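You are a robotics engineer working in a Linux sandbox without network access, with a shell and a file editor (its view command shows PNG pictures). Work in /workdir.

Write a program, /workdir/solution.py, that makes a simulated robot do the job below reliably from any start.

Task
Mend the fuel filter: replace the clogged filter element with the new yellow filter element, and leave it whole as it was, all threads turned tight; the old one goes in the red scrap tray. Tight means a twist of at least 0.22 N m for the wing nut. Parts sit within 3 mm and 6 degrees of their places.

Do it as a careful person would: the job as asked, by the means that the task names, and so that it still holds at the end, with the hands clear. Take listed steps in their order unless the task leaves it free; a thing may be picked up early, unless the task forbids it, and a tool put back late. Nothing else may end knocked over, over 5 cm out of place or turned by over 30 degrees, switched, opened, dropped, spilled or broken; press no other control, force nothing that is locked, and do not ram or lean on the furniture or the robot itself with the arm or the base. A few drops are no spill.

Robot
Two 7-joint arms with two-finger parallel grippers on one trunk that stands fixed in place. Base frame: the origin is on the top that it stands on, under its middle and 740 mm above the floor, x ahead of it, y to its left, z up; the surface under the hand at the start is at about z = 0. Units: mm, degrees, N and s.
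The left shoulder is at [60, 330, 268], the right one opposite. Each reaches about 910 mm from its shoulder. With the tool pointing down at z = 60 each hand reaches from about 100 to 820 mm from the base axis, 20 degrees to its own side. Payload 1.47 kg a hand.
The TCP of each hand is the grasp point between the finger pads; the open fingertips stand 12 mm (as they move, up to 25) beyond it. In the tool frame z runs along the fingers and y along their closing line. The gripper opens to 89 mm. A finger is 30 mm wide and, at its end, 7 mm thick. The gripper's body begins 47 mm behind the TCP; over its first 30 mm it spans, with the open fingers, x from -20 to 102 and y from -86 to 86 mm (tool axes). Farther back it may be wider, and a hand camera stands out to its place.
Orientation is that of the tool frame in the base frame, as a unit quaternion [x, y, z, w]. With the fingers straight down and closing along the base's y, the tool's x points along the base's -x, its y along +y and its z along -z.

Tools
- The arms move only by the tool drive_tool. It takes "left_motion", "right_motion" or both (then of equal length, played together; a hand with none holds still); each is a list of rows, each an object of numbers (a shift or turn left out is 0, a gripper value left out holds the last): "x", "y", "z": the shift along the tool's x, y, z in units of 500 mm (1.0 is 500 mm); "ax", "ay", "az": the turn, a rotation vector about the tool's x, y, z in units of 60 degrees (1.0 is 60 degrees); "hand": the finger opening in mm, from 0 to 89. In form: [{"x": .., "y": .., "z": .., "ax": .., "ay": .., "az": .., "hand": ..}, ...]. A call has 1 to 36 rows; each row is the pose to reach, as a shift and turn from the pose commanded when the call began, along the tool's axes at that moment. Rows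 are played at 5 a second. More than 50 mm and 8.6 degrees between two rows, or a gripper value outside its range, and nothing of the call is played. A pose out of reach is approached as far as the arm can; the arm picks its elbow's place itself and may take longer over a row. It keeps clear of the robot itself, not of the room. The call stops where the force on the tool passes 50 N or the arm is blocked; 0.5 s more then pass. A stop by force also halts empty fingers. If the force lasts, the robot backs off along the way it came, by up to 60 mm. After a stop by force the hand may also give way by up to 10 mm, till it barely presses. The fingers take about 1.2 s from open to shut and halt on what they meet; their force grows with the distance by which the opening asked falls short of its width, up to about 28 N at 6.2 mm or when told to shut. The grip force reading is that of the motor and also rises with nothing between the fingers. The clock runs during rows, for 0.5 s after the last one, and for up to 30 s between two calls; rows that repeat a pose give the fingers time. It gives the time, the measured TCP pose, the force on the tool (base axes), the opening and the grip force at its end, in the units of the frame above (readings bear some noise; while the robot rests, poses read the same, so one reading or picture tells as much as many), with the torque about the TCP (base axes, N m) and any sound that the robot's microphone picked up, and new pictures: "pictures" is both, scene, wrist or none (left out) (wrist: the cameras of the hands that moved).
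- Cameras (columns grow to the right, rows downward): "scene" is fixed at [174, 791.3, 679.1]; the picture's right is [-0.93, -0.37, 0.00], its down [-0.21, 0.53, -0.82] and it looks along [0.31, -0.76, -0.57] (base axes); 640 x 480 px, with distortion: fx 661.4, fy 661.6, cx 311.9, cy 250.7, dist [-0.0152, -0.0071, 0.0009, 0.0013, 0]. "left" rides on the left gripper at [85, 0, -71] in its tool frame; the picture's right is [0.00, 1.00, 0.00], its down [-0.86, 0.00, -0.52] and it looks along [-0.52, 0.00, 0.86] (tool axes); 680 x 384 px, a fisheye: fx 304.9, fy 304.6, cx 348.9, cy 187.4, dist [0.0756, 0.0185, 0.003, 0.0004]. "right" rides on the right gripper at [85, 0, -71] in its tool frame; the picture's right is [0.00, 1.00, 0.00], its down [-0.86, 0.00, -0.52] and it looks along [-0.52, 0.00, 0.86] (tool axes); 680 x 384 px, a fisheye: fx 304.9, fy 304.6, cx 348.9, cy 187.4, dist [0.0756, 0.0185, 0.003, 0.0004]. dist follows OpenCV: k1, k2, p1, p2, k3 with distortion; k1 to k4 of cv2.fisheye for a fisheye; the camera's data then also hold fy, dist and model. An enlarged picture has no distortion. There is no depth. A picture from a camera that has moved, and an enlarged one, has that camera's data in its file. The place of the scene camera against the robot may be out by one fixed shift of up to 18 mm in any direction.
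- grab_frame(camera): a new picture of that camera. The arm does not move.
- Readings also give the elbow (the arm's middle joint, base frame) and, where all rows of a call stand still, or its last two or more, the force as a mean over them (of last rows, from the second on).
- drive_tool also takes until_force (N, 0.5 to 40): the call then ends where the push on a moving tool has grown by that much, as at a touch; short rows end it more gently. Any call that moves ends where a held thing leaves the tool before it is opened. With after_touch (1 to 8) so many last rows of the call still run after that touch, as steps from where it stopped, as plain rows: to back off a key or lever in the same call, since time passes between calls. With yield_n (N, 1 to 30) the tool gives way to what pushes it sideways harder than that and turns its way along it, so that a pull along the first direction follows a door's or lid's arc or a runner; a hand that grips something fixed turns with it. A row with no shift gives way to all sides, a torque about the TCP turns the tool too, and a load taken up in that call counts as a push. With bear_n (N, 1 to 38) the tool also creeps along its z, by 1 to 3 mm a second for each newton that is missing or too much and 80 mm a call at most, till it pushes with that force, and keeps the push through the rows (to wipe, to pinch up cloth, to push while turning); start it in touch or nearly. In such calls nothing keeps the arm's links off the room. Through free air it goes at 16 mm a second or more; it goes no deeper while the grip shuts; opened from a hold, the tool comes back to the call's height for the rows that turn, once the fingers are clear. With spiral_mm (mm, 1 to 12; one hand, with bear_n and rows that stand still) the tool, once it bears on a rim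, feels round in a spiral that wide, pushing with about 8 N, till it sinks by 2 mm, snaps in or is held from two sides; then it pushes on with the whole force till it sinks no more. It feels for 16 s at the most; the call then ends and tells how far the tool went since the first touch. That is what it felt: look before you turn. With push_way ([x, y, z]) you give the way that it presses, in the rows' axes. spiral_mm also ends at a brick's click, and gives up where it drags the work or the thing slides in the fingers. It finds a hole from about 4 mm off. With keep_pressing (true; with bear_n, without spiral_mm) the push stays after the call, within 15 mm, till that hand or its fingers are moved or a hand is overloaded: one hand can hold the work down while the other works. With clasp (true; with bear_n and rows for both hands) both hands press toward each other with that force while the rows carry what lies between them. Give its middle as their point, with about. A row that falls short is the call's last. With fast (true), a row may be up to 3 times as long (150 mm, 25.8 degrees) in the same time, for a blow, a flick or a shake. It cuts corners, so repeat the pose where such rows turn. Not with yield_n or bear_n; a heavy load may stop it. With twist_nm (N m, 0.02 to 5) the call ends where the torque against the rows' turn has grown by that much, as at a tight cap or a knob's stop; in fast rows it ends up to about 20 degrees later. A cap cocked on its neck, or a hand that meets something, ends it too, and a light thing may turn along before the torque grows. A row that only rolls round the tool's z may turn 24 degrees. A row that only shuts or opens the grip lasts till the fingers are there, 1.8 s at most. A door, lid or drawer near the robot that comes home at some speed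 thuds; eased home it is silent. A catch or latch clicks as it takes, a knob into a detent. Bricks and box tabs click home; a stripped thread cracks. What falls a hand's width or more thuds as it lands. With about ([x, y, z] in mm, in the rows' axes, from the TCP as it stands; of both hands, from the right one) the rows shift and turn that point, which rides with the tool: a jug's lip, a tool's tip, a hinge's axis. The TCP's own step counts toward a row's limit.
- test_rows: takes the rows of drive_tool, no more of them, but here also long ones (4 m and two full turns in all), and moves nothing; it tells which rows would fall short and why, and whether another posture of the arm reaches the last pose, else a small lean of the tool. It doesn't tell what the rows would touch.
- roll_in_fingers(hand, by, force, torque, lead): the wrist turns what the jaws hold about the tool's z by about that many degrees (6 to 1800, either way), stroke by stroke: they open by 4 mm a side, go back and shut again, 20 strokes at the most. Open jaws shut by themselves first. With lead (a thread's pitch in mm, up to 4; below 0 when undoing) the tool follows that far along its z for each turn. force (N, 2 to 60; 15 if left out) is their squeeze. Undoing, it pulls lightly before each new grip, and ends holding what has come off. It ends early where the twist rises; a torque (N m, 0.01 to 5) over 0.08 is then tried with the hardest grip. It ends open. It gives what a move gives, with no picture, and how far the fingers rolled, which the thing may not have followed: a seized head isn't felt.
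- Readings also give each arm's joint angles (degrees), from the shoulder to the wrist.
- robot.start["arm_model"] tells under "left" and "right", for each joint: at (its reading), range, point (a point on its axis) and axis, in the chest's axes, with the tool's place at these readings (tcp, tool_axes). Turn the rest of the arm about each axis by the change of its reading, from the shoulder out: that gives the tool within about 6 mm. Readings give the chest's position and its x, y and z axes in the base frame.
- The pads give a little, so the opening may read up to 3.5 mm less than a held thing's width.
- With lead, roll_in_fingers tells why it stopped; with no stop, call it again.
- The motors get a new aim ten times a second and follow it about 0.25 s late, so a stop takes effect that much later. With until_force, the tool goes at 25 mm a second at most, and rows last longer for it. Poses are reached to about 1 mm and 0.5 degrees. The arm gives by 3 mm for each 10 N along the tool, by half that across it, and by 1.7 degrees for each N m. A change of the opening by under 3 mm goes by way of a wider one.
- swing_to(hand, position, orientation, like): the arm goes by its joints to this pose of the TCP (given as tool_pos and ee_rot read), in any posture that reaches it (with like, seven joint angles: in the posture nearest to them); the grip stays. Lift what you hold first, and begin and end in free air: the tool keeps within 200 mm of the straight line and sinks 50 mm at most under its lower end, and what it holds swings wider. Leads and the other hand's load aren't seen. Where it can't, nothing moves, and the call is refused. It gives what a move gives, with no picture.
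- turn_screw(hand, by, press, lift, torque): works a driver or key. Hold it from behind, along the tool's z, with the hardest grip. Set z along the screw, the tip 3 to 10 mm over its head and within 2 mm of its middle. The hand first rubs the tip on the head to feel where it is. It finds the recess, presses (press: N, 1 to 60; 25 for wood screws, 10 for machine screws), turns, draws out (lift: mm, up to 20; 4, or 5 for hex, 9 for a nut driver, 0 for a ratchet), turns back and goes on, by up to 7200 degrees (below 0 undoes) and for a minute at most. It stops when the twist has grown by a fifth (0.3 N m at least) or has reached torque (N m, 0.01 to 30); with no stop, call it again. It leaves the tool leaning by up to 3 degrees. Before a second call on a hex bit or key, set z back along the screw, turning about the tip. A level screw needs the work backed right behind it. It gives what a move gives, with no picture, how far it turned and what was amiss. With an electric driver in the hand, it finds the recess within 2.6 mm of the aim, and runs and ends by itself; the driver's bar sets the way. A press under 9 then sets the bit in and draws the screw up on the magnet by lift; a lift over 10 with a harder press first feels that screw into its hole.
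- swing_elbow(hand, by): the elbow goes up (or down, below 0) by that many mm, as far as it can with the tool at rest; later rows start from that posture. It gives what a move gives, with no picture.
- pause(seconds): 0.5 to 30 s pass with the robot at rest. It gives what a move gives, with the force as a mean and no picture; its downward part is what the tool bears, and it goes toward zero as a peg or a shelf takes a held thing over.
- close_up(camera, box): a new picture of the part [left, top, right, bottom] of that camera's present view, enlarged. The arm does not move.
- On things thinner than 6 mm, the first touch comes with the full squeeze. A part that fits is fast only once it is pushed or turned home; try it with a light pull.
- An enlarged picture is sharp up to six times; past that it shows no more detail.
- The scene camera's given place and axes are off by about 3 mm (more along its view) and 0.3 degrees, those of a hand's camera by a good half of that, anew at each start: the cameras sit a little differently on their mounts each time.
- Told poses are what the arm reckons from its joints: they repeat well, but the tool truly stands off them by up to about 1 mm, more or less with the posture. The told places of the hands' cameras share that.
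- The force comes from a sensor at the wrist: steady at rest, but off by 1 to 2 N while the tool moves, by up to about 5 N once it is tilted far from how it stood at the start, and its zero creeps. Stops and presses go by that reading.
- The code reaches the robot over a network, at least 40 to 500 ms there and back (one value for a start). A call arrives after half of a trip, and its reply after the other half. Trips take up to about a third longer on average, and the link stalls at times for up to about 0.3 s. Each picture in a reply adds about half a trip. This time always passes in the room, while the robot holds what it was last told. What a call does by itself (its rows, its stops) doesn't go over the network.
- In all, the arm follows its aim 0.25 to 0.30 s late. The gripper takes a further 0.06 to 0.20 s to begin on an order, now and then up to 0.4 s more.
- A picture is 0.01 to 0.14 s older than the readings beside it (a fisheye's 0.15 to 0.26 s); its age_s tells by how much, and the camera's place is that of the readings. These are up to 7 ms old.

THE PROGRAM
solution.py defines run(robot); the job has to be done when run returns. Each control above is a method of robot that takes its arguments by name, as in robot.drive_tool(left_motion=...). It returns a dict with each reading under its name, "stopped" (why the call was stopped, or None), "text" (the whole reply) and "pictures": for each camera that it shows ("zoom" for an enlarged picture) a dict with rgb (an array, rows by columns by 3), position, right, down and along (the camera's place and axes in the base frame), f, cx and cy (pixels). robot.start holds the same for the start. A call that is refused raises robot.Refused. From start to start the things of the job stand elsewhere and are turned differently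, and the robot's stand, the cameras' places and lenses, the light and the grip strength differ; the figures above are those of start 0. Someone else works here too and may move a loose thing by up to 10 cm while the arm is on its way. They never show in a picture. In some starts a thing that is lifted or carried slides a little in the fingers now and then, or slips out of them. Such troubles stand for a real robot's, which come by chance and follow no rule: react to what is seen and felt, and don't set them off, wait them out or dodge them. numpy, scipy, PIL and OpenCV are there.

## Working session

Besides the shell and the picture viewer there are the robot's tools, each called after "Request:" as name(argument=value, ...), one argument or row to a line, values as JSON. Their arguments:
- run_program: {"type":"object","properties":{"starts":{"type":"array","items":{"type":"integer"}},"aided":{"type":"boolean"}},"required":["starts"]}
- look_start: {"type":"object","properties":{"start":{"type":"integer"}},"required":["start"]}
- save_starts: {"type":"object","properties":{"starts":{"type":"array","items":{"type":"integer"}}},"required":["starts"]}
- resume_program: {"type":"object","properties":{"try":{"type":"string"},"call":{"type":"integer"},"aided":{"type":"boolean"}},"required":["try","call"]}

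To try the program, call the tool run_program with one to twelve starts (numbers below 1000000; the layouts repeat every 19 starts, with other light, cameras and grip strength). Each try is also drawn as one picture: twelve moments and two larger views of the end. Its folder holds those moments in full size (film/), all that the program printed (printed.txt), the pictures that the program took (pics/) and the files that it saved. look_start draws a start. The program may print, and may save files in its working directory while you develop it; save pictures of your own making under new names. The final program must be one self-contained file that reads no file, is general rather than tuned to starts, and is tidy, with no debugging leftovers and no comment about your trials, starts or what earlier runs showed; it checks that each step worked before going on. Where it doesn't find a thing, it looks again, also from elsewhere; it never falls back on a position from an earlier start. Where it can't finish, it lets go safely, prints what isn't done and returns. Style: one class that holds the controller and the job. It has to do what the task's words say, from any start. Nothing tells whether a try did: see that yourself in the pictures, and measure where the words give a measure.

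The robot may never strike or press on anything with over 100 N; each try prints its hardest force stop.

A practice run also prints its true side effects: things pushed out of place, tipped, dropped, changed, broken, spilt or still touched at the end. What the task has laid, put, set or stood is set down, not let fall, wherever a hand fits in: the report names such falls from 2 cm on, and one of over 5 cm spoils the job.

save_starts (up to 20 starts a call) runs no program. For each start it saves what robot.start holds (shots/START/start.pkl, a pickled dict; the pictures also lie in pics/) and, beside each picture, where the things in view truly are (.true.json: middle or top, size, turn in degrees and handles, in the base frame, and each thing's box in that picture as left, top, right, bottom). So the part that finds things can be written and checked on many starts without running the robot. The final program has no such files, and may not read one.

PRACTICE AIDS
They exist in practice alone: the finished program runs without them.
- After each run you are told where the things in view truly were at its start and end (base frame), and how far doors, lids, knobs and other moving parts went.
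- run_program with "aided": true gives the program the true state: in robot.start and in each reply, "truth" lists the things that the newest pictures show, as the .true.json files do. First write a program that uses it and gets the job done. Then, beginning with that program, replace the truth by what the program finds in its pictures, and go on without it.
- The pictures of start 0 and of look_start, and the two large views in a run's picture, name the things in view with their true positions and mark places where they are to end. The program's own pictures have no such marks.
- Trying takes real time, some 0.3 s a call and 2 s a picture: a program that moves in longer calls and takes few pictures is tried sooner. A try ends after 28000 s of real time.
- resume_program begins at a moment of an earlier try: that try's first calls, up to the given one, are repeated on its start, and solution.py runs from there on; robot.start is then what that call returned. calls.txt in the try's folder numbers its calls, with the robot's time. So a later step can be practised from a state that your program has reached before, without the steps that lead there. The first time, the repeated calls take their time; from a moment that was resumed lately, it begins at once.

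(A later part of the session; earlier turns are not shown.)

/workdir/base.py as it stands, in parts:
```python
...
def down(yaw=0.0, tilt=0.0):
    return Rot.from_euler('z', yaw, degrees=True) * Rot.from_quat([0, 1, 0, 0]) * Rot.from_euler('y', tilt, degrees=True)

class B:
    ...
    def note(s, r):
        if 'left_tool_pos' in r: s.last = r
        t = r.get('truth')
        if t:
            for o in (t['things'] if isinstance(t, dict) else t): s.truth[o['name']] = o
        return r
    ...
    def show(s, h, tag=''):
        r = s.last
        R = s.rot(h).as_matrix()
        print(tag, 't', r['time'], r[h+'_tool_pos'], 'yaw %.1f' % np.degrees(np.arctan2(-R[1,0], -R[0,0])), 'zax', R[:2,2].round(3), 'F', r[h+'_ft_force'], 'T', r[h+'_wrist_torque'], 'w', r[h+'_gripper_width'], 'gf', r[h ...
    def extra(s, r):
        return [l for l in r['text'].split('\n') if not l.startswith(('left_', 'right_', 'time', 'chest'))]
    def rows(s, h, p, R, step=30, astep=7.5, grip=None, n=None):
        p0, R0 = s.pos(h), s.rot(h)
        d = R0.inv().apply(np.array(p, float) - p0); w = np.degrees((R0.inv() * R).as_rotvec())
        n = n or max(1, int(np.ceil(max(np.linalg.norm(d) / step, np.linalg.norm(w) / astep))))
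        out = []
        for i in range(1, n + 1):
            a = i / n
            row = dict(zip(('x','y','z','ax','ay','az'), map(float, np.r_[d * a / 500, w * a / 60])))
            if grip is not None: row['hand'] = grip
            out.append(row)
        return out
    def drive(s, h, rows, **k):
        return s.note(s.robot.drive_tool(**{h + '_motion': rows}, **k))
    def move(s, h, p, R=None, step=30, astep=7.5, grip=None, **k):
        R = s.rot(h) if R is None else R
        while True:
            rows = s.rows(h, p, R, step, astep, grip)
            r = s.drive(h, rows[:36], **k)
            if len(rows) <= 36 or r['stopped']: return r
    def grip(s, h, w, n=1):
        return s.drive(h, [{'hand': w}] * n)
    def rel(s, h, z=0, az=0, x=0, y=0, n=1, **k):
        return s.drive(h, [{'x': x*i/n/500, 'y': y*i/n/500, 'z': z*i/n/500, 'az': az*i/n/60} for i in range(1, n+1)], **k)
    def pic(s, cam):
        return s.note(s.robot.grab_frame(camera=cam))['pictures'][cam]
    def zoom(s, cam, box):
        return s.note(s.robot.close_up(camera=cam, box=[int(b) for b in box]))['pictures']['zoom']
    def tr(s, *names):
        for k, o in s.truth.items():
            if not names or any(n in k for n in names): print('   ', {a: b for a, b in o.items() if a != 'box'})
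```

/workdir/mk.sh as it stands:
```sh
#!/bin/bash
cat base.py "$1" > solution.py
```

```bash
cd /workdir; cat runs/003*/printed.txt
```

```text
[{'name': 'yellow filter element', 'centre': [177.0, 318.0, 36.0], 'size': [56.0, 56.0, 72.0], 'yaw': -22.0, 'tilt': 0, 'foot_top_z': [0.0, 72.0]}, {'name': 'filter canister', 'centre': [305.0, 130.0, 108.0], 'size': [72.0, 72.0, 116.0], 'yaw': -90.0, 'tilt': 0, 'foot_top_z': [50.0, 166.0]}, {'name': 'wing nut', 'centre': [305.0, 130.0, 177.0], 'size': [50.0, 19.0, 22.0], 'yaw': -90.0, 'tilt': 0, 'foot_top_z': [166.0, 188.0]}, {'name': 'red scrap tray', 'top': [305.0, -155.0, 4.0], 'size': [158.0, 118.0], 'yaw': -90.0}, {'name': 'leaflet', 'centre': [524.0, 349.0, 133.0], 'size': [420.0, 193.0, 265.0], 'yaw': -77.0, 'tilt': 0, 'foot_top_z': [0.0, 265.0]}]
{'stopped': None, 'text': "left hand would fall short: row 2 (row 2: the arm would meet the robot's body; short by 13.0 mm and 0.0 degrees; no clear posture reaches the last pose from here; it does with the tool turned by [-11.0, 11.0, 0.0] degrees about the base axes)", 'left hand would fall short': "row 2 (row 2: the arm would meet the robot's body; short by 13.0 mm and 0.0 degrees; no clear posture reaches the last pose from here; it does with the tool turned by [-11.0, 11.0, 0.0] degrees about the base axes)", 'truth': [{'name': 'yellow filter element', 'centre': [177.0, 318.0, 36.0], 'size': [56.0, 56.0, 72.0], 'yaw': -22.0, 'tilt': 0, 'foot_top_z': [0.0, 72.0]}, {'name': 'filter canister', 'centre': [305.0, 130.0, 108.0], 'size': [72.0, 72.0, 116.0], 'yaw': -90.0, 'tilt': 0, 'foot_top_z': [50.0, 166.0]}, {'name': 'wing nut', 'centre': [305.0, 130.0, 177.0], 'size': [50.0, 19.0, 22.0], 'yaw': -90.0, 'tilt': 0, 'foot_top_z': [166.0, 188.0]}, {'name': 'red scrap tray', 'top':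 [305.0, -155.0, 4.0], 'size': [158.0, 118.0], 'yaw': -90.0}, {'name': 'leaflet', 'centre': [524.0, 349.0, 133.0], 'size': [420.0, 193.0, 265.0], 'yaw': -77.0, 'tilt': 0, 'foot_top_z': [0.0, 265.0]}]}
 t 2.0 [329.4, 400.5, 399.5] yaw -0.0 zax [ 0.    -0.004] F [0.4, -0.2, -0.1] T [0.03, 0.05, 0.01] w 88.8 gf 0.0 j7 -155.2 stop None ["left joints allow a turn about the tool's z of: [70.0, -360.0]"]
 t 5.0 [329.9, -330.1, 400.2] yaw -0.1 zax [-0.002  0.   ] F [0.1, 0.2, 0.0] T [-0.04, 0.02, -0.01] w 88.8 gf 0.1 j7 -166.2 stop None ["right joints allow a turn about the tool's z of: [360.0, -90.0]"]
left 177 318 0 left hand would fall short: row 2, 3 (row 2: the arm would meet the robot's body; short by 12.0 mm and 0.0 degrees; no clear posture reaches the last pose from here)
left 177 318 -90 left hand would fall short: row 2, 3 (row 2: the arm would meet the robot's body; short by 25.0 mm and 10.0 degrees; no clear posture reaches the last pose from here)
left 177 318 90 left hand would fall short: row 2, 3 (row 2: the arm would meet the robot's body; short by 27.0 mm and 11.0 degrees; no clear posture reaches the last pose from here)
left 177 318 170 left hand would fall short: row 3 (row 3: the arm would meet the robot's body; short by 156.0 mm and 0.0 degrees; no clear posture reaches the last pose from here; it does with the tool turned by [-9.0, 12.0, 0.0] degrees about the base axes)
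left 168 243 0 left hand would fall short: row 3 (row 3: joint 2, 4 at its end (1 is at the shoulder); short by 50.0 mm and 0.0 degrees; another posture of the arm reaches the last pose)
left 168 243 -90 left hand would fall short: row 3 (row 3: joint 2, 7 at its end (1 is at the shoulder); short by 76.0 mm and 0.0 degrees; another posture of the arm reaches the last pose)
left 168 243 90 left hand would fall short: row 3 (row 3: joint 2, 4 at its end (1 is at the shoulder); short by 50.0 mm and 0.0 degrees; another posture of the arm reaches the last pose)
left 168 243 170 left hand would fall short: row 3 (row 3: joint 2, 4 at its end (1 is at the shoulder); short by 50.0 mm and 0.0 degrees; another posture of the arm reaches the last pose)
left 198 323 0 left hand would fall short: row 2, 3 (row 2: the arm would meet the robot's body; short by 4.0 mm and 0.0 degrees; no clear posture reaches the last pose from here; it does with the tool turned by [0.0, 30.0, 0.0] degrees about the base axes)
left 198 323 -90 left hand would fall short: row 2, 3 (row 2: the arm would meet the robot's body; short by 7.0 mm and 3.0 degrees; no clear posture reaches the last pose from here; it does with the tool turned by [0.0, 30.0, 0.0] degrees about the base axes)
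left 198 323 90 left hand would fall short: row 2, 3 (row 2: the arm would meet the robot's body; short by 6.0 mm and 2.0 degrees; no clear posture reaches the last pose from here; it does with the tool turned by [0.0, 30.0, 0.0] degrees about the base axes)
left 198 323 170 left hand would fall short: row 3 (row 3: joint 2, 4 at its end (1 is at the shoulder); short by 50.0 mm and 0.0 degrees; another posture of the arm reaches the last pose)
left 187 198 0 every row is in reach
left 187 198 -90 every row is in reach
left 187 198 90 every row is in reach
left 187 198 170 every row is in reach
left 186 119 0 every row is in reach
left 186 119 -90 every row is in reach
left 186 119 90 every row is in reach
left 186 119 170 every row is in reach
left 190 181 0 every row is in reach
left 190 181 -90 every row is in reach
left 190 181 90 every row is in reach
left 190 181 170 every row is in reach
left 305 180 0 every row is in reach
left 305 180 -90 left hand would fall short: row 3 (row 3: joint 2, 7 at its end (1 is at the shoulder); short by 78.0 mm and 0.0 degrees; another posture of the arm reaches the last pose)
left 305 180 90 every row is in reach
left 305 180 170 every row is in reach
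left 255 130 0 every row is in reach
left 255 130 -90 every row is in reach
left 255 130 90 every row is in reach
left 255 130 170 every row is in reach
left 305 -305 0 left hand would fall short: row 2, 3 (row 2: the arm would meet the other arm; short by 101.0 mm and 0.0 degrees; another posture of the arm reaches the last pose)
left 305 -305 -90 left hand would fall short: row 2, 3 (row 2: joint 1 at its end (1 is at the shoulder); short by 182.0 mm and 23.0 degrees; another posture of the arm reaches the last pose)
left 305 -305 90 left hand would fall short: row 2, 3 (row 2: the arm would meet the other arm; short by 103.0 mm and 13.0 degrees; another posture of the arm reaches the last pose)
left 305 -305 170 left hand would fall short: row 2, 3 (row 2: the arm would meet the other arm; short by 102.0 mm and 24.0 degrees; another posture of the arm reaches the last pose)
left 255 -255 0 every row is in reach
left 255 -255 -90 left hand would fall short: row 2, 3 (row 2: joint 1 at its end (1 is at the shoulder); short by 125.0 mm and 17.0 degrees; another posture of the arm reaches the last pose)
left 255 -255 90 every row is in reach
left 255 -255 170 every row is in reach
right 177 318 0 right hand would fall short: row 2, 3 (row 2: the arm would meet the other arm; short by 26.0 mm and 0.0 degrees; no clear posture reaches the last pose from here)
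right 177 318 -90 right hand would fall short: row 2, 3 (row 2: the arm would meet the other arm; short by 37.0 mm and 5.0 degrees; no clear posture reaches the last pose from here)
right 177 318 90 right hand would fall short: row 2, 3 (row 2: the arm would meet the other arm; short by 43.0 mm and 6.0 degrees; no clear posture reaches the last pose from here)
right 177 318 170 right hand would fall short: row 2, 3 (row 2: joint 1, 7 at its end (1 is at the shoulder); short by 249.0 mm and 63.0 degrees; no clear posture reaches the last pose from here; it does with the tool turned by [3.0, 15.0, 0.0] degrees about the base axes)
right 168 243 0 right hand would fall short: row 3 (row 3: the arm would meet the other arm; short by 149.0 mm and 0.0 degrees; another posture of the arm reaches the last pose)
right 168 243 -90 every row is in reach
right 168 243 90 right hand would fall short: row 2, 3 (row 2: joint 1 at its end (1 is at the shoulder); short by 110.0 mm and 16.0 degrees; another posture of the arm reaches the last pose)
right 168 243 170 right hand would fall short: row 2, 3 (row 2: joint 1, 7 at its end (1 is at the shoulder); short by 204.0 mm and 57.0 degrees; another posture of the arm reaches the last pose)
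right 344 364 0 right hand would fall short: row 2, 3 (row 2: the arm would meet the other arm; short by 95.0 mm and 0.0 degrees; no clear posture reaches the last pose from here; it does with the tool turned by [30.0, 0.0, 0.0] degrees about the base axes)
right 344 364 -90 right hand would fall short: row 2, 3 (row 2: the arm would meet the other arm; short by 95.0 mm and 12.0 degrees; no clear posture reaches the last pose from here; it does with the tool turned by [30.0, 0.0, 0.0] degrees about the base axes)
right 344 364 90 right hand would fall short: row 2, 3 (row 2: joint 1 at its end (1 is at the shoulder); short by 250.0 mm and 32.0 degrees; no clear posture reaches the last pose from here; it does with the tool turned by [30.0, 0.0, 0.0] degrees about the base axes)
right 344 364 170 right hand would fall short: row 2, 3 (row 2: joint 1, 7 at its end (1 is at the shoulder); short by 307.0 mm and 74.0 degrees; no clear posture reaches the last pose from here; it does with the tool turned by [30.0, -5.0, 0.0] degrees about the base axes)
right 305 180 0 every row is in reach
right 305 180 -90 every row is in reach
right 305 180 90 right hand would fall short: row 2, 3 (row 2: joint 1 at its end (1 is at the shoulder); short by 53.0 mm and 9.0 degrees; another posture of the arm reaches the last pose)
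right 305 180 170 right hand would fall short: row 2, 3 (row 2: joint 1, 7 at its end (1 is at the shoulder); short by 198.0 mm and 64.0 degrees; another posture of the arm reaches the last pose)
right 255 -255 0 every row is in reach
right 255 -255 -90 every row is in reach
right 255 -255 90 right hand would fall short: row 3 (row 3: joint 2, 7 at its end (1 is at the shoulder); short by 131.0 mm and 0.0 degrees; another posture of the arm reaches the last pose)
right 255 -255 170 right hand would fall short: row 2, 3 (row 2: the arm would meet the robot's body; short by 53.0 mm and 49.0 degrees; another posture of the arm reaches the last pose)
```

```bash
cd /workdir; cat >> base.py <<'EOF'

def project(pic, P):
    d = np.atleast_2d(np.array(P, float)) - pic['position']
    x, y, z = d @ pic['right'], d @ pic['down'], d @ pic['along']
    a, b = x / z, y / z
    k = pic.get('dist')
    if pic.get('model') == 'fisheye':
        r = np.hypot(x, y) + 1e-9; t = np.arctan2(r, z)
        td = t * (1 + k[0]*t**2 + k[1]*t**4 + k[2]*t**6 + k[3]*t**8)
        a, b = x / r * td, y / r * td
    elif k is not None:
        r2 = a*a + b*b; g = 1 + k[0]*r2 + k[1]*r2**2 + k[4]*r2**3
        a, b = a*g + 2*k[2]*a*b + k[3]*(r2 + 2*a*a), b*g + k[2]*(r2 + 2*b*b) + 2*k[3]*a*b
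    return np.c_[pic['cx'] + pic['f'] * a, pic['cy'] + pic.get('fy', pic['f']) * b]
def zoom_at(s, cam, P, half):
    p = s.pic(cam)
    u = project(p, P)[0]
    h = half * p['f'] / np.linalg.norm(np.array(P) - p['position'])
    H, W = p['rgb'].shape[:2]
    return s.zoom(cam, [max(0,u[0]-h), max(0,u[1]-h), min(W,u[0]+h), min(H,u[1]+h)])
EOF
cat > e2.py <<'EOF'
def run(robot):
    s = B(robot)
    F = np.array([305,180,0.])
    s.move('left',[250,520,400],down(20)); s.show('left')
    s.move('right',F+[0,0,260],down(0)); s.show('right')
    zoom_at(s,'right',F+[0,0,175],45)
    s.move('right',F+[0,0,260],down(-90),grip=45); s.show('right')
    zoom_at(s,'right',F+[0,0,175],45)
    s.move('right',F+[0,0,194],down(-90),step=10); s.show('right')
    s.move('right',F+[0,0,194],down(-90),step=10); s.show('right')
    zoom_at(s,'right',F+[0,0,175],45)
    s.grip('right',0); s.show('right')
    s.note(robot.pause(seconds=0.5)); s.show('right')
    s.zoom('scene',[350,230,460,340])
    s.tr('nut')
    r = s.note(robot.roll_in_fingers(hand='right', by=-360, force=25, lead=-1.25))
    print(r['text']); s.show('right')
    s.zoom('scene',[350,230,460,340]); s.tr('nut','canister')
    zoom_at(s,'right',F+[0,0,175],45)
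EOF
./mk.sh e2.py
cat > mont.py <<'EOF'
import sys,glob,cv2,numpy as np
# mont.py run-number cols size names...
run=glob.glob('runs/%03d_*'%int(sys.argv[1]))[0]; cols=int(sys.argv[2]); sz=int(sys.argv[3])
fs=[]
for pat in sys.argv[4:]: fs+=sorted(glob.glob(run+'/'+(pat if '/' in pat else 'pics/'+pat)+'.png'))
ims=[]
for f in fs:
    im=cv2.imread(f); k=sz/im.shape[1]; im=cv2.resize(im,None,fx=k,fy=k,interpolation=cv2.INTER_AREA)
    cv2.putText(im,f.split('/')[-1][:-4],(5,18),0,0.6,(0,255,255),1); ims.append(im)
rows=[]
for i in range(0,len(ims),cols):
    r=ims[i:i+cols]; h=max(x.shape[0] for x in r); o=np.zeros((h,sz*cols,3),np.uint8)
    for j,x in enumerate(r): o[:x.shape[0],j*sz:j*sz+x.shape[1]]=x[:,:sz]
    rows.append(o)
cv2.imwrite('view/a.jpg',np.vstack(rows)); print(len(fs))
EOF
```

```text
(no output)
```

Request:
run_program(
  starts=[0],
  aided=true,
)

```text
start 0: the program ran to its end; ended at 90 s after 18 calls; force stops 0; side effects: none; picture: runs/004_start0/film.png
truly, at the start (base frame, mm): yellow filter element middle [472.0, 209.0, 36.0], turned 177.0 degrees; filter canister middle [305.0, 180.0, 108.0], turned -90.0 degrees; wing nut middle [305.0, 180.0, 177.0], turned -90.0 degrees; red scrap tray top [305.0, -105.0, 4.0], turned -90.0 degrees; scrap tray middle [305.0, -105.0, 18.0], turned -90.0 degrees
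truly, at the end (base frame, mm): yellow filter element middle [472.0, 209.0, 36.0], turned 177.0 degrees; filter canister middle [305.0, 180.0, 108.0], turned -90.0 degrees; wing nut middle [305.0, 180.0, 177.0], turned -20.0 degrees; red scrap tray top [305.0, -105.0, 4.0], turned -90.0 degrees; scrap tray middle [305.0, -105.0, 18.0], turned -90.0 degrees; leaflet middle [654.0, 190.0, 133.0], turned -90.0 degrees
0.5] T [-0.01, -0.04, 0.0] w 88.7 gf 0.1 j7 -112.4 stop None ["right joints allow a turn about the tool's z of: [300.0, -60.0]"]
 t 9.8 [305.4, 180.0, 260.5] yaw -90.0 zax [-0.003  0.   ] F [-0.1, 0.1, -0.3] T [-0.03, 0.0, 0.0] w 45.2 gf 0.0 j7 -24.3 stop None ["right joints allow a turn about the tool's z of: [210.0, -150.0]"]
 t 13.4 [305.3, 180.7, 194.0] yaw -89.8 zax [0.007 0.001] F [0.0, -0.2, 0.0] T [0.02, 0.01, 0.01] w 45.2 gf 0.1 j7 -24.5 stop None ["right joints allow a turn about the tool's z of: [210.0, -160.0]"]
 t 14.5 [305.1, 179.9, 193.5] yaw -90.4 zax [-0.001 -0.001] F [0.1, -0.2, 0.1] T [0.03, 0.02, 0.0] w 45.2 gf 0.1 j7 -24.3 stop None ["right joints allow a turn about the tool's z of: [210.0, -160.0]"]
 t 17.7 [304.8, 179.8, 193.4] yaw -90.4 zax [-0.001 -0.001] F [-0.8, -0.1, 0.1] T [-0.01, 0.0, -0.02] w 18.7 gf 27.6 j7 -24.3 stop None ["right joints allow a turn about the tool's z of: [210.0, -160.0]"]
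 t 19.2 [304.8, 179.8, 193.4] yaw -90.4 zax [-0.001 -0.001] F [-1.1, -0.1, 0.3] T [0.0, -0.01, 0.02] w 18.7 gf 27.8 j7 -24.3 stop None []
    {'name': 'wing nut', 'centre': [305.0, 180.0, 177.0], 'size': [50.0, 19.0, 22.0], 'yaw': -90.0, 'tilt': 0, 'foot_top_z': [166.0, 188.0]}
time: 87.5
left_tool_pos: [250.0, 520.2, 399.6]
left_ee_rot: [-0.173, 0.985, 0.0, 0.0]
left_ft_force: [0.3, -0.6, -0.2]
left_mean force: [0.38, -0.57, -0.28]
left_wrist_torque: [0.09, 0.05, 0.0]
left_gripper_width: 88.7
left_finger_force: 0.0
left_joint angles: [44.6, -66.4, -34.8, 117.0, -36.8, 119.1, -151.2]
left_elbow: [-98.1, 528.0, 425.0]
right_tool_pos: [303.6, 180.0, 194.5]
right_ee_rot: [1.0, 0.01, -0.001, -0.002]
right_ft_force: [-0.1, -0.3, -0.2]
right_mean force: [-0.14, -0.02, 0.01]
right_wrist_torque: [0.03, -0.01, 0.0]
right_gripper_width: 73.3
right_finger_force: 0.1
right_joint angles: [59.3, 19.7, 5.9, 97.2, -2.0, 63.0, 64.6]
right_elbow: [130.9, -200.0, 525.9]
chest position: [0.0, -0.1, 268.0]
chest axes: [[1.0, 0.0, 0.0], [0.0, 1.0, 0.0], [0.0, 0.0, 1.0]]
fingers rolled: -360.0
strokes: 6
 t 87.5 [303.6, 180.0, 194.5] yaw -178.9 zax [-0.002  0.004] F [-0.1, -0.3, -0.2] T [0.03, -0.01, 0.0] w 73.3 gf 0.1 j7 64.6 stop None ['fingers rolled: -360.0', 'strokes: 6']
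    {'name': 'filter canister', 'centre': [305.0, 180.0, 108.0], 'size': [72.0, 72.0, 116.0], 'yaw': -90.0, 'tilt': 0, 'foot_top_z': [50.0, 166.0]}
    {'name': 'wing nut', 'centre': [305.0, 180.0, 177.0], 'size': [50.0, 19.0, 22.0], 'yaw': -20.0, 'tilt': 0, 'foot_top_z': [166.0, 188.0]}
```

```bash
cd /workdir; cat runs/004*/printed.txt runs/004*/calls.txt; python3 mont.py 4 3 500 '*zoom'
```

```text
 t 2.2 [249.0, 520.0, 399.1] yaw 20.0 zax [ 0.001 -0.004] F [0.1, -0.9, -0.1] T [0.14, 0.01, 0.0] w 88.7 gf 0.1 j7 -151.1 stop None ["left joints allow a turn about the tool's z of: [60.0, -360.0]"]
 t 5.0 [304.5, 179.9, 259.5] yaw 0.1 zax [ 0.    -0.002] F [-0.2, 0.1, -0.5] T [-0.01, -0.04, 0.0] w 88.7 gf 0.1 j7 -112.4 stop None ["right joints allow a turn about the tool's z of: [300.0, -60.0]"]
 t 9.8 [305.4, 180.0, 260.5] yaw -90.0 zax [-0.003  0.   ] F [-0.1, 0.1, -0.3] T [-0.03, 0.0, 0.0] w 45.2 gf 0.0 j7 -24.3 stop None ["right joints allow a turn about the tool's z of: [210.0, -150.0]"]
 t 13.4 [305.3, 180.7, 194.0] yaw -89.8 zax [0.007 0.001] F [0.0, -0.2, 0.0] T [0.02, 0.01, 0.01] w 45.2 gf 0.1 j7 -24.5 stop None ["right joints allow a turn about the tool's z of: [210.0, -160.0]"]
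 t 14.5 [305.1, 179.9, 193.5] yaw -90.4 zax [-0.001 -0.001] F [0.1, -0.2, 0.1] T [0.03, 0.02, 0.0] w 45.2 gf 0.1 j7 -24.3 stop None ["right joints allow a turn about the tool's z of: [210.0, -160.0]"]
 t 17.7 [304.8, 179.8, 193.4] yaw -90.4 zax [-0.001 -0.001] F [-0.8, -0.1, 0.1] T [-0.01, 0.0, -0.02] w 18.7 gf 27.6 j7 -24.3 stop None ["right joints allow a turn about the tool's z of: [210.0, -160.0]"]
 t 19.2 [304.8, 179.8, 193.4] yaw -90.4 zax [-0.001 -0.001] F [-1.1, -0.1, 0.3] T [0.0, -0.01, 0.02] w 18.7 gf 27.8 j7 -24.3 stop None []
    {'name': 'wing nut', 'centre': [305.0, 180.0, 177.0], 'size': [50.0, 19.0, 22.0], 'yaw': -90.0, 'tilt': 0, 'foot_top_z': [166.0, 188.0]}
time: 87.5
left_tool_pos: [250.0, 520.2, 399.6]
left_ee_rot: [-0.173, 0.985, 0.0, 0.0]
left_ft_force: [0.3, -0.6, -0.2]
left_mean force: [0.38, -0.57, -0.28]
left_wrist_torque: [0.09, 0.05, 0.0]
left_gripper_width: 88.7
left_finger_force: 0.0
left_joint angles: [44.6, -66.4, -34.8, 117.0, -36.8, 119.1, -151.2]
left_elbow: [-98.1, 528.0, 425.0]
right_tool_pos: [303.6, 180.0, 194.5]
right_ee_rot: [1.0, 0.01, -0.001, -0.002]
right_ft_force: [-0.1, -0.3, -0.2]
right_mean force: [-0.14, -0.02, 0.01]
right_wrist_torque: [0.03, -0.01, 0.0]
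right_gripper_width: 73.3
right_finger_force: 0.1
right_joint angles: [59.3, 19.7, 5.9, 97.2, -2.0, 63.0, 64.6]
right_elbow: [130.9, -200.0, 525.9]
chest position: [0.0, -0.1, 268.0]
chest axes: [[1.0, 0.0, 0.0], [0.0, 1.0, 0.0], [0.0, 0.0, 1.0]]
fingers rolled: -360.0
strokes: 6
 t 87.5 [303.6, 180.0, 194.5] yaw -178.9 zax [-0.002  0.004] F [-0.1, -0.3, -0.2] T [0.03, -0.01, 0.0] w 73.3 gf 0.1 j7 64.6 stop None ['fingers rolled: -360.0', 'strokes: 6']
    {'name': 'filter canister', 'centre': [305.0, 180.0, 108.0], 'size': [72.0, 72.0, 116.0], 'yaw': -90.0, 'tilt': 0, 'foot_top_z': [50.0, 166.0]}
    {'name': 'wing nut', 'centre': [305.0, 180.0, 177.0], 'size': [50.0, 19.0, 22.0], 'yaw': -20.0, 'tilt': 0, 'foot_top_z': [166.0, 188.0]}
1 2.2 s drive_tool
2 5.0 s drive_tool
3 5.4 s grab_frame
4 6.1 s close_up
5 9.8 s drive_tool
6 10.2 s grab_frame
7 10.8 s close_up
8 13.4 s drive_tool
9 14.5 s drive_tool
10 15.0 s grab_frame
11 15.6 s close_up
12 17.7 s drive_tool
13 19.2 s pause
14 19.6 s close_up
15 87.5 s roll_in_fingers
16 88.0 s close_up
17 88.6 s grab_frame
18 89.2 s close_up
6
```

View /workdir/view/a.jpg

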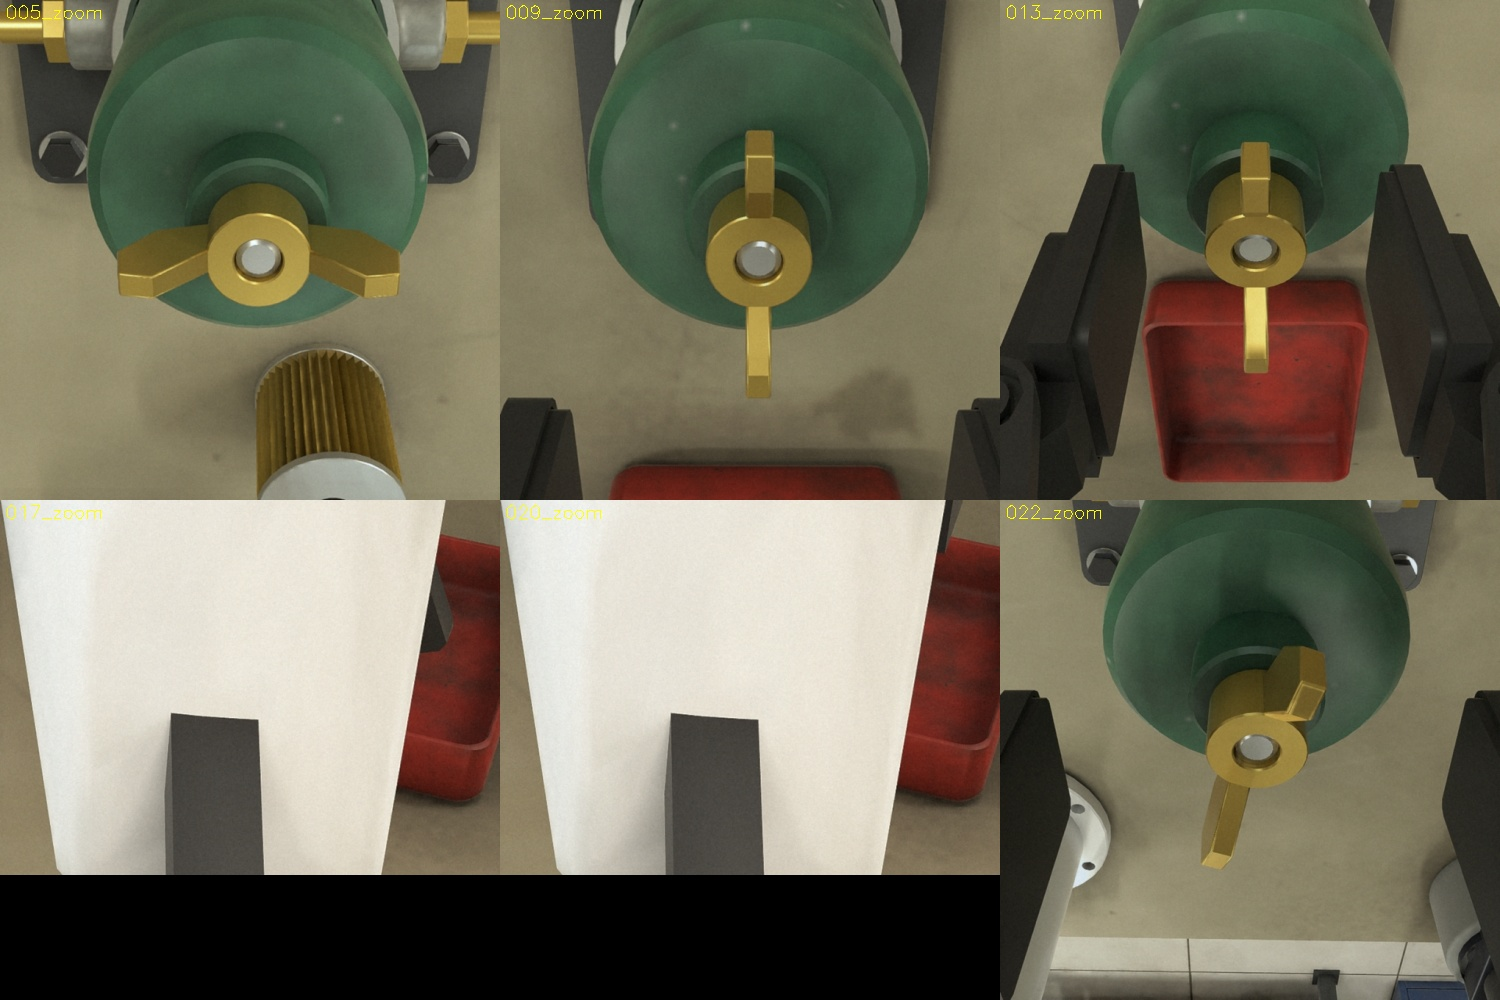

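```bash
cd /workdir; cat > e3.py <<'EOF'
def run(robot):
    s = B(robot); h='right'
    F = np.array([305,180,0.])
    s.show(h)
    for i in range(9):
        s.rel(h, az=-90 if i==0 else -180, z=-0.3 if i==0 else -0.625, n=6 if i==0 else 12); s.show(h,'turned')
        s.note(robot.pause(seconds=0.5)); s.show(h,'pause')
        s.pic(h); s.tr('nut','canis')
        s.grip(h,66); s.show(h,'open')
        s.rel(h, az=180, n=8); s.show(h,'back')
        s.grip(h,0); s.show(h,'shut')
EOF
./mk.sh e3.py
```

```text
(no output)
```

Request:
resume_program(
  try="runs/004_start0",
  call=13,
  aided=true,
)

```text
start 0: the program ran to its end; ended at 126 s after 54 calls; force stops 0; side effects: filter wing nut is still touched; picture: runs/005_start0/film.png
truly, at the start (base frame, mm): yellow filter element middle [472.0, 209.0, 36.0], turned 177.0 degrees; filter canister middle [305.0, 180.0, 108.0], turned -90.0 degrees; wing nut middle [305.0, 180.0, 177.0], turned -90.0 degrees; red scrap tray top [305.0, -105.0, 4.0], turned -90.0 degrees; scrap tray middle [305.0, -105.0, 18.0], turned -90.0 degrees
truly, at the end (base frame, mm): yellow filter element middle [472.0, 209.0, 36.0], turned 177.0 degrees; filter canister middle [305.0, 180.0, 108.0], turned -90.0 degrees; wing nut middle [305.0, 180.0, 182.0], turned -2.0 degrees; red scrap tray top [305.0, -105.0, 4.0], turned -90.0 degrees; scrap tray middle [305.0, -105.0, 18.0], turned -90.0 degrees; leaflet middle [654.0, 190.0, 133.0], turned -90.0 degrees
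8] yaw -0.1 zax [-0.006 -0.002] F [-0.7, -0.2, -0.2] T [0.02, -0.05, -0.01] w 18.7 gf 28.1 j7 -111.5 stop None ["right joints allow a turn about the tool's z of: [300.0, -70.0]"]
pause t 106.9 [305.0, 180.1, 197.8] yaw -0.2 zax [-0.006 -0.002] F [-0.8, -0.1, -0.1] T [0.05, -0.1, 0.04] w 18.7 gf 27.9 j7 -111.5 stop None []
    {'name': 'filter canister', 'centre': [305.0, 180.0, 108.0], 'size': [72.0, 72.0, 116.0], 'yaw': -90.0, 'tilt': 0, 'foot_top_z': [50.0, 166.0]}
    {'name': 'wing nut', 'centre': [305.0, 180.0, 182.0], 'size': [50.0, 19.0, 22.0], 'yaw': 178.0, 'tilt': 0, 'foot_top_z': [171.0, 193.0]}
open t 109.3 [305.2, 180.0, 197.7] yaw -0.2 zax [-0.006  0.   ] F [-0.3, -0.1, 0.0] T [-0.01, -0.04, 0.0] w 66.1 gf 0.1 j7 -111.5 stop None ["right joints allow a turn about the tool's z of: [300.0, -70.0]"]
back t 111.8 [304.8, 179.5, 198.5] yaw 179.4 zax [-0.006  0.002] F [-0.2, -0.1, -0.6] T [0.0, -0.04, 0.0] w 66.1 gf 0.1 j7 63.1 stop None ["right joints allow a turn about the tool's z of: [120.0, -250.0]"]
shut t 113.8 [305.0, 179.9, 198.2] yaw 179.7 zax [-0.006  0.004] F [0.3, 2.2, -0.2] T [0.07, -0.03, 0.0] w 18.7 gf 28.1 j7 62.9 stop None ["right joints allow a turn about the tool's z of: [120.0, -250.0]"]
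turned t 117.2 [305.0, 180.0, 198.6] yaw -0.0 zax [-0.006  0.   ] F [-0.3, -0.7, 0.1] T [0.14, 0.0, 0.01] w 18.7 gf 27.3 j7 -111.3 stop None ["right joints allow a turn about the tool's z of: [300.0, -70.0]"]
pause t 118.6 [305.0, 179.9, 198.6] yaw -0.1 zax [-0.006  0.   ] F [-0.4, -0.7, 0.2] T [0.12, -0.03, 0.03] w 18.7 gf 28.1 j7 -111.2 stop None []
    {'name': 'filter canister', 'centre': [305.0, 180.0, 108.0], 'size': [72.0, 72.0, 116.0], 'yaw': -90.0, 'tilt': 0, 'foot_top_z': [50.0, 166.0]}
    {'name': 'wing nut', 'centre': [305.0, 180.0, 182.0], 'size': [50.0, 19.0, 22.0], 'yaw': -2.0, 'tilt': 0, 'foot_top_z': [171.0, 193.0]}
open t 121.2 [305.3, 179.2, 198.8] yaw -0.1 zax [-0.006  0.004] F [-0.1, -0.2, -0.7] T [0.01, -0.02, 0.0] w 65.5 gf 0.0 j7 -111.4 stop None ["right joints allow a turn about the tool's z of: [300.0, -70.0]"]
back t 123.7 [305.3, 179.1, 198.5] yaw 179.5 zax [-0.006  0.004] F [-0.3, -0.4, 0.3] T [0.05, -0.04, 0.0] w 65.5 gf 0.0 j7 62.4 stop None ["right joints allow a turn about the tool's z of: [120.0, -250.0]"]
shut t 125.9 [304.6, 179.8, 198.6] yaw 179.9 zax [-0.004  0.006] F [0.2, 2.4, 0.0] T [0.03, -0.03, -0.01] w 18.7 gf 27.3 j7 62.1 stop None ["right joints allow a turn about the tool's z of: [120.0, -250.0]"]
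```

```bash
cd /workdir; cat runs/005*/printed.txt | cut -c1-200
```

```text
 t 19.2 [305.0, 179.6, 193.3] yaw -90.4 zax [-0.001 -0.001] F [-1.1, -0.1, 0.3] T [0.0, -0.01, 0.02] w 18.7 gf 27.9 j7 -24.3 stop None []
turned t 21.4 [305.3, 179.9, 193.6] yaw -0.2 zax [-0.006 -0.002] F [-0.1, 0.1, 0.4] T [-0.03, -0.05, 0.02] w 18.7 gf 27.2 j7 -111.0 stop None ["right joints allow a turn about the tool's z of: [300.0,
pause t 22.8 [305.3, 179.9, 193.6] yaw -0.3 zax [-0.006 -0.002] F [0.0, 0.4, 0.3] T [-0.01, -0.03, 0.04] w 18.7 gf 27.4 j7 -110.9 stop None []
    {'name': 'filter canister', 'centre': [305.0, 180.0, 108.0], 'size': [72.0, 72.0, 116.0], 'yaw': -90.0, 'tilt': 0, 'foot_top_z': [50.0, 166.0]}
    {'name': 'wing nut', 'centre': [305.0, 180.0, 177.0], 'size': [50.0, 19.0, 22.0], 'yaw': 0.0, 'tilt': 0, 'foot_top_z': [166.0, 188.0]}
open t 25.4 [305.3, 179.8, 193.4] yaw -0.3 zax [-0.006 -0.002] F [0.0, -0.2, 0.1] T [0.03, 0.01, 0.01] w 66.4 gf 0.1 j7 -110.9 stop None ["right joints allow a turn about the tool's z of: [300.0, -70.
back t 27.9 [305.0, 179.1, 194.1] yaw 179.4 zax [-0.004 -0.002] F [-0.3, 0.1, 0.0] T [0.0, -0.05, 0.0] w 66.4 gf 0.1 j7 63.5 stop None ["right joints allow a turn about the tool's z of: [120.0, -250.0
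shut t 29.9 [304.7, 180.0, 193.8] yaw 179.7 zax [-0.002 -0.002] F [0.6, 2.5, 0.1] T [0.04, -0.01, 0.02] w 18.7 gf 28.2 j7 63.3 stop None ["right joints allow a turn about the tool's z of: [120.0, -250
turned t 33.2 [304.8, 180.1, 194.5] yaw -0.3 zax [-0.006 -0.002] F [0.1, -0.3, 0.1] T [0.02, -0.02, 0.01] w 18.7 gf 28.0 j7 -111.4 stop None ["right joints allow a turn about the tool's z of: [300.0, 
pause t 34.7 [304.8, 180.1, 194.5] yaw -0.3 zax [-0.006 -0.002] F [0.4, -0.1, -0.1] T [0.02, 0.02, 0.03] w 18.7 gf 27.9 j7 -111.3 stop None []
    {'name': 'filter canister', 'centre': [305.0, 180.0, 108.0], 'size': [72.0, 72.0, 116.0], 'yaw': -90.0, 'tilt': 0, 'foot_top_z': [50.0, 166.0]}
    {'name': 'wing nut', 'centre': [305.0, 180.0, 178.0], 'size': [50.0, 19.0, 22.0], 'yaw': 180.0, 'tilt': 0, 'foot_top_z': [167.0, 189.0]}
open t 37.3 [304.7, 180.0, 194.3] yaw -0.3 zax [-0.006 -0.002] F [0.1, -0.2, 0.0] T [0.03, 0.01, 0.0] w 66.1 gf 0.1 j7 -111.3 stop None ["right joints allow a turn about the tool's z of: [300.0, -70.0
back t 39.8 [304.3, 179.6, 194.4] yaw 179.7 zax [-0.006  0.002] F [0.1, 0.3, 0.2] T [-0.05, 0.02, 0.01] w 66.1 gf 0.0 j7 62.8 stop None ["right joints allow a turn about the tool's z of: [120.0, -250.
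shut t 41.8 [304.7, 179.8, 194.2] yaw 179.8 zax [-0.006  0.002] F [0.4, 1.3, 0.1] T [0.1, 0.0, -0.01] w 18.7 gf 28.2 j7 62.5 stop None ["right joints allow a turn about the tool's z of: [120.0, -250.0
turned t 45.1 [305.3, 180.1, 194.9] yaw -0.2 zax [-0.006 -0.002] F [0.1, -0.1, 0.1] T [-0.01, 0.01, 0.01] w 18.7 gf 28.8 j7 -111.2 stop None ["right joints allow a turn about the tool's z of: [300.0, 
pause t 46.5 [305.3, 180.1, 194.9] yaw -0.3 zax [-0.006 -0.002] F [0.1, 0.1, 0.1] T [0.01, 0.01, 0.03] w 18.7 gf 27.7 j7 -111.2 stop None []
    {'name': 'filter canister', 'centre': [305.0, 180.0, 108.0], 'size': [72.0, 72.0, 116.0], 'yaw': -90.0, 'tilt': 0, 'foot_top_z': [50.0, 166.0]}
    {'name': 'wing nut', 'centre': [305.0, 180.0, 179.0], 'size': [50.0, 19.0, 22.0], 'yaw': -1.0, 'tilt': 0, 'foot_top_z': [168.0, 190.0]}
open t 49.2 [305.4, 180.0, 194.8] yaw -0.3 zax [-0.006 -0.002] F [0.1, -0.2, 0.1] T [0.02, 0.0, 0.01] w 66.1 gf 0.1 j7 -111.1 stop None ["right joints allow a turn about the tool's z of: [300.0, -70.0
back t 51.7 [304.6, 179.3, 194.8] yaw 179.5 zax [-0.006  0.   ] F [-0.1, 0.1, 0.0] T [-0.03, -0.03, 0.01] w 66.1 gf 0.1 j7 63.0 stop None ["right joints allow a turn about the tool's z of: [120.0, -25
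shut t 53.9 [305.0, 179.8, 195.6] yaw 179.7 zax [-0.006  0.002] F [0.8, 2.9, 0.1] T [-0.01, 0.0, 0.0] w 18.7 gf 27.5 j7 62.9 stop None ["right joints allow a turn about the tool's z of: [120.0, -250.0
turned t 57.3 [305.1, 179.9, 196.1] yaw -0.2 zax [-0.006  0.   ] F [-0.2, -0.2, 0.0] T [0.04, -0.02, 0.02] w 18.7 gf 28.1 j7 -111.0 stop None ["right joints allow a turn about the tool's z of: [300.0,
pause t 58.7 [305.0, 179.9, 196.1] yaw -0.2 zax [-0.006  0.   ] F [-0.1, -0.1, 0.0] T [0.05, -0.01, 0.04] w 18.7 gf 27.6 j7 -110.9 stop None []
    {'name': 'filter canister', 'centre': [305.0, 180.0, 108.0], 'size': [72.0, 72.0, 116.0], 'yaw': -90.0, 'tilt': 0, 'foot_top_z': [50.0, 166.0]}
    {'name': 'wing nut', 'centre': [305.0, 180.0, 179.0], 'size': [50.0, 19.0, 22.0], 'yaw': 179.0, 'tilt': 0, 'foot_top_z': [168.0, 190.0]}
open t 61.1 [305.1, 179.8, 195.9] yaw -0.2 zax [-0.006  0.   ] F [0.1, -0.1, -0.1] T [0.0, 0.01, 0.0] w 66.1 gf 0.0 j7 -111.0 stop None ["right joints allow a turn about the tool's z of: [300.0, -70.0
back t 63.7 [305.2, 179.8, 195.5] yaw 179.5 zax [-0.006 -0.002] F [-0.2, -0.2, -0.1] T [0.01, -0.04, 0.0] w 66.1 gf 0.1 j7 62.8 stop None ["right joints allow a turn about the tool's z of: [120.0, -25
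shut t 65.8 [305.0, 179.9, 195.6] yaw 179.8 zax [-0.004 -0.002] F [0.6, 2.7, -0.2] T [0.03, -0.04, 0.0] w 18.7 gf 28.0 j7 62.5 stop None ["right joints allow a turn about the tool's z of: [120.0, -250
turned t 69.2 [304.8, 179.9, 196.2] yaw -0.2 zax [-0.006  0.   ] F [0.1, 0.7, -0.2] T [-0.13, -0.02, 0.0] w 18.7 gf 27.9 j7 -111.4 stop None ["right joints allow a turn about the tool's z of: [300.0, 
pause t 70.7 [304.8, 179.9, 196.2] yaw -0.2 zax [-0.006  0.   ] F [-0.1, 0.8, -0.1] T [-0.2, -0.05, 0.02] w 18.7 gf 27.9 j7 -111.3 stop None []
    {'name': 'filter canister', 'centre': [305.0, 180.0, 108.0], 'size': [72.0, 72.0, 116.0], 'yaw': -90.0, 'tilt': 0, 'foot_top_z': [50.0, 166.0]}
    {'name': 'wing nut', 'centre': [305.0, 180.0, 180.0], 'size': [50.0, 19.0, 22.0], 'yaw': -2.0, 'tilt': 0, 'foot_top_z': [169.0, 191.0]}
open t 73.2 [304.8, 179.9, 196.1] yaw -0.2 zax [-0.006 -0.002] F [-0.2, 0.0, -0.1] T [0.0, -0.04, 0.0] w 66.1 gf 0.2 j7 -111.3 stop None ["right joints allow a turn about the tool's z of: [300.0, -70.
back t 75.9 [305.1, 179.1, 196.4] yaw 179.7 zax [-0.008  0.002] F [0.1, 0.2, 0.4] T [-0.04, 0.02, -0.01] w 66.1 gf 0.1 j7 62.8 stop None ["right joints allow a turn about the tool's z of: [120.0, -250
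shut t 78.0 [304.4, 180.0, 196.2] yaw 179.8 zax [-0.008  0.004] F [0.1, 1.5, 0.0] T [0.02, -0.02, 0.0] w 18.7 gf 28.4 j7 62.8 stop None ["right joints allow a turn about the tool's z of: [120.0, -250.
turned t 81.4 [305.5, 180.0, 196.8] yaw -0.3 zax [-0.004  0.002] F [2.2, 2.3, -0.1] T [-0.04, -0.06, -0.04] w 18.7 gf 28.6 j7 -111.1 stop None ["right joints allow a turn about the tool's z of: [300.0
pause t 82.8 [305.5, 180.0, 196.8] yaw -0.1 zax [-0.004  0.002] F [2.6, 2.3, 0.2] T [-0.04, -0.02, -0.04] w 18.7 gf 27.8 j7 -111.3 stop None []
    {'name': 'filter canister', 'centre': [305.0, 180.0, 108.0], 'size': [72.0, 72.0, 116.0], 'yaw': -90.0, 'tilt': 0, 'foot_top_z': [50.0, 166.0]}
    {'name': 'wing nut', 'centre': [305.0, 180.0, 180.0], 'size': [50.0, 19.0, 22.0], 'yaw': 178.0, 'tilt': 0, 'foot_top_z': [169.0, 191.0]}
open t 85.3 [305.2, 179.9, 196.6] yaw -0.1 zax [-0.004  0.   ] F [-0.2, -0.1, 0.1] T [0.01, -0.03, 0.0] w 66.1 gf 0.0 j7 -111.2 stop None ["right joints allow a turn about the tool's z of: [300.0, -70
back t 87.9 [304.6, 180.0, 197.1] yaw 179.7 zax [-0.004  0.002] F [-0.2, -0.3, 0.3] T [0.03, -0.04, 0.0] w 66.1 gf 0.0 j7 63.2 stop None ["right joints allow a turn about the tool's z of: [120.0, -250
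shut t 90.0 [304.9, 179.9, 197.2] yaw 179.7 zax [-0.004  0.004] F [0.2, 2.3, 0.0] T [0.07, -0.02, 0.01] w 18.7 gf 28.1 j7 63.2 stop None ["right joints allow a turn about the tool's z of: [120.0, -250
turned t 93.5 [305.0, 180.0, 197.5] yaw -0.1 zax [-0.006  0.002] F [0.3, 0.6, 0.0] T [-0.09, -0.06, 0.02] w 18.7 gf 28.0 j7 -111.9 stop None ["right joints allow a turn about the tool's z of: [300.0, 
pause t 94.8 [304.9, 180.0, 197.5] yaw -0.2 zax [-0.006  0.   ] F [0.5, 0.2, 0.2] T [-0.08, 0.0, 0.03] w 18.7 gf 28.3 j7 -111.7 stop None []
    {'name': 'filter canister', 'centre': [305.0, 180.0, 108.0], 'size': [72.0, 72.0, 116.0], 'yaw': -90.0, 'tilt': 0, 'foot_top_z': [50.0, 166.0]}
    {'name': 'wing nut', 'centre': [305.0, 180.0, 181.0], 'size': [50.0, 19.0, 22.0], 'yaw': -2.0, 'tilt': 0, 'foot_top_z': [170.0, 192.0]}
open t 97.4 [304.8, 180.1, 197.4] yaw -0.1 zax [-0.006 -0.002] F [-0.3, -0.1, -0.2] T [0.01, -0.05, 0.0] w 66.4 gf 0.0 j7 -111.7 stop None ["right joints allow a turn about the tool's z of: [300.0, -7
back t 100.0 [304.5, 179.5, 197.1] yaw 179.8 zax [-0.006  0.002] F [0.0, -0.1, -0.3] T [0.01, 0.01, 0.0] w 66.4 gf 0.1 j7 62.6 stop None ["right joints allow a turn about the tool's z of: [120.0, -250
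shut t 102.1 [304.6, 180.0, 197.2] yaw 179.9 zax [-0.004  0.002] F [-0.1, 1.7, 0.0] T [0.11, -0.05, 0.0] w 18.7 gf 27.9 j7 62.4 stop None ["right joints allow a turn about the tool's z of: [120.0, -25
turned t 105.5 [305.0, 180.1, 197.8] yaw -0.1 zax [-0.006 -0.002] F [-0.7, -0.2, -0.2] T [0.02, -0.05, -0.01] w 18.7 gf 28.1 j7 -111.5 stop None ["right joints allow a turn about the tool's z of: [300
pause t 106.9 [305.0, 180.1, 197.8] yaw -0.2 zax [-0.006 -0.002] F [-0.8, -0.1, -0.1] T [0.05, -0.1, 0.04] w 18.7 gf 27.9 j7 -111.5 stop None []
    {'name': 'filter canister', 'centre': [305.0, 180.0, 108.0], 'size': [72.0, 72.0, 116.0], 'yaw': -90.0, 'tilt': 0, 'foot_top_z': [50.0, 166.0]}
    {'name': 'wing nut', 'centre': [305.0, 180.0, 182.0], 'size': [50.0, 19.0, 22.0], 'yaw': 178.0, 'tilt': 0, 'foot_top_z': [171.0, 193.0]}
open t 109.3 [305.2, 180.0, 197.7] yaw -0.2 zax [-0.006  0.   ] F [-0.3, -0.1, 0.0] T [-0.01, -0.04, 0.0] w 66.1 gf 0.1 j7 -111.5 stop None ["right joints allow a turn about the tool's z of: [300.0, -
back t 111.8 [304.8, 179.5, 198.5] yaw 179.4 zax [-0.006  0.002] F [-0.2, -0.1, -0.6] T [0.0, -0.04, 0.0] w 66.1 gf 0.1 j7 63.1 stop None ["right joints allow a turn about the tool's z of: [120.0, -25
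shut t 113.8 [305.0, 179.9, 198.2] yaw 179.7 zax [-0.006  0.004] F [0.3, 2.2, -0.2] T [0.07, -0.03, 0.0] w 18.7 gf 28.1 j7 62.9 stop None ["right joints allow a turn about the tool's z of: [120.0, -25
turned t 117.2 [305.0, 180.0, 198.6] yaw -0.0 zax [-0.006  0.   ] F [-0.3, -0.7, 0.1] T [0.14, 0.0, 0.01] w 18.7 gf 27.3 j7 -111.3 stop None ["right joints allow a turn about the tool's z of: [300.0, 
pause t 118.6 [305.0, 179.9, 198.6] yaw -0.1 zax [-0.006  0.   ] F [-0.4, -0.7, 0.2] T [0.12, -0.03, 0.03] w 18.7 gf 28.1 j7 -111.2 stop None []
    {'name': 'filter canister', 'centre': [305.0, 180.0, 108.0], 'size': [72.0, 72.0, 116.0], 'yaw': -90.0, 'tilt': 0, 'foot_top_z': [50.0, 166.0]}
    {'name': 'wing nut', 'centre': [305.0, 180.0, 182.0], 'size': [50.0, 19.0, 22.0], 'yaw': -2.0, 'tilt': 0, 'foot_top_z': [171.0, 193.0]}
open t 121.2 [305.3, 179.2, 198.8] yaw -0.1 zax [-0.006  0.004] F [-0.1, -0.2, -0.7] T [0.01, -0.02, 0.0] w 65.5 gf 0.0 j7 -111.4 stop None ["right joints allow a turn about the tool's z of: [300.0, -
back t 123.7 [305.3, 179.1, 198.5] yaw 179.5 zax [-0.006  0.004] F [-0.3, -0.4, 0.3] T [0.05, -0.04, 0.0] w 65.5 gf 0.0 j7 62.4 stop None ["right joints allow a turn about the tool's z of: [120.0, -25
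shut t 125.9 [304.6, 179.8, 198.6] yaw 179.9 zax [-0.004  0.006] F [0.2, 2.4, 0.0] T [0.03, -0.03, -0.01] w 18.7 gf 27.3 j7 62.1 stop None ["right joints allow a turn about the tool's z of: [120.0, -2
```

```bash
cd /workdir; python3 - <<'EOF'
s=open('base.py').read()
a=s.index("        print(tag, 't'"); b=s.index("    def rows(")
s=s[:a]+'''        print(tag, r[h+'_tool_pos'], 'yaw %.1f' % np.degrees(np.arctan2(-R[1,0], -R[0,0])), 'F', r.get(h+'_mean force', r[h+'_ft_force']), 'T', r[h+'_wrist_torque'], 'w', r[h+'_gripper_width'], r['stopped'] or '', *s.extra(r))
    def extra(s, r):
        return [l for l in r['text'].split('\\n') if not l.startswith(('left_', 'right_', 'time', 'chest')) and 'joints allow' not in l]
'''+s[b:]
s=s.replace("print('   ', {a: b for a, b in o.items() if a != 'box'})","print('    T', k, o.get('centre'), o.get('size'), o['yaw'], o.get('tilt'), o.get('foot_top_z'))")
open('base.py','w').write(s)
EOF
cat > e4.py <<'EOF'
def run(robot):
    s = B(robot); h='right'
    F = np.array([305,180,0.])
    for i in range(14):
        s.rel(h, az=-180, z=-0.625, n=12)
        s.drive(h,[{'z':-2/500}]*4); s.show(h,'pull')
        s.pic(h); s.tr('nut')
        if s.last[h+'_mean force'][2] > -2: break
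        s.rel(h, z=2)
        s.grip(h,66)
        s.rel(h, az=180, n=8)
        s.grip(h,0)
    s.rel(h,z=-20,n=4); s.show(h,'up')
    zoom_at(s,'right',F+[0,0,190],45); s.tr()
EOF
./mk.sh e4.py
```

```text
(no output)
```

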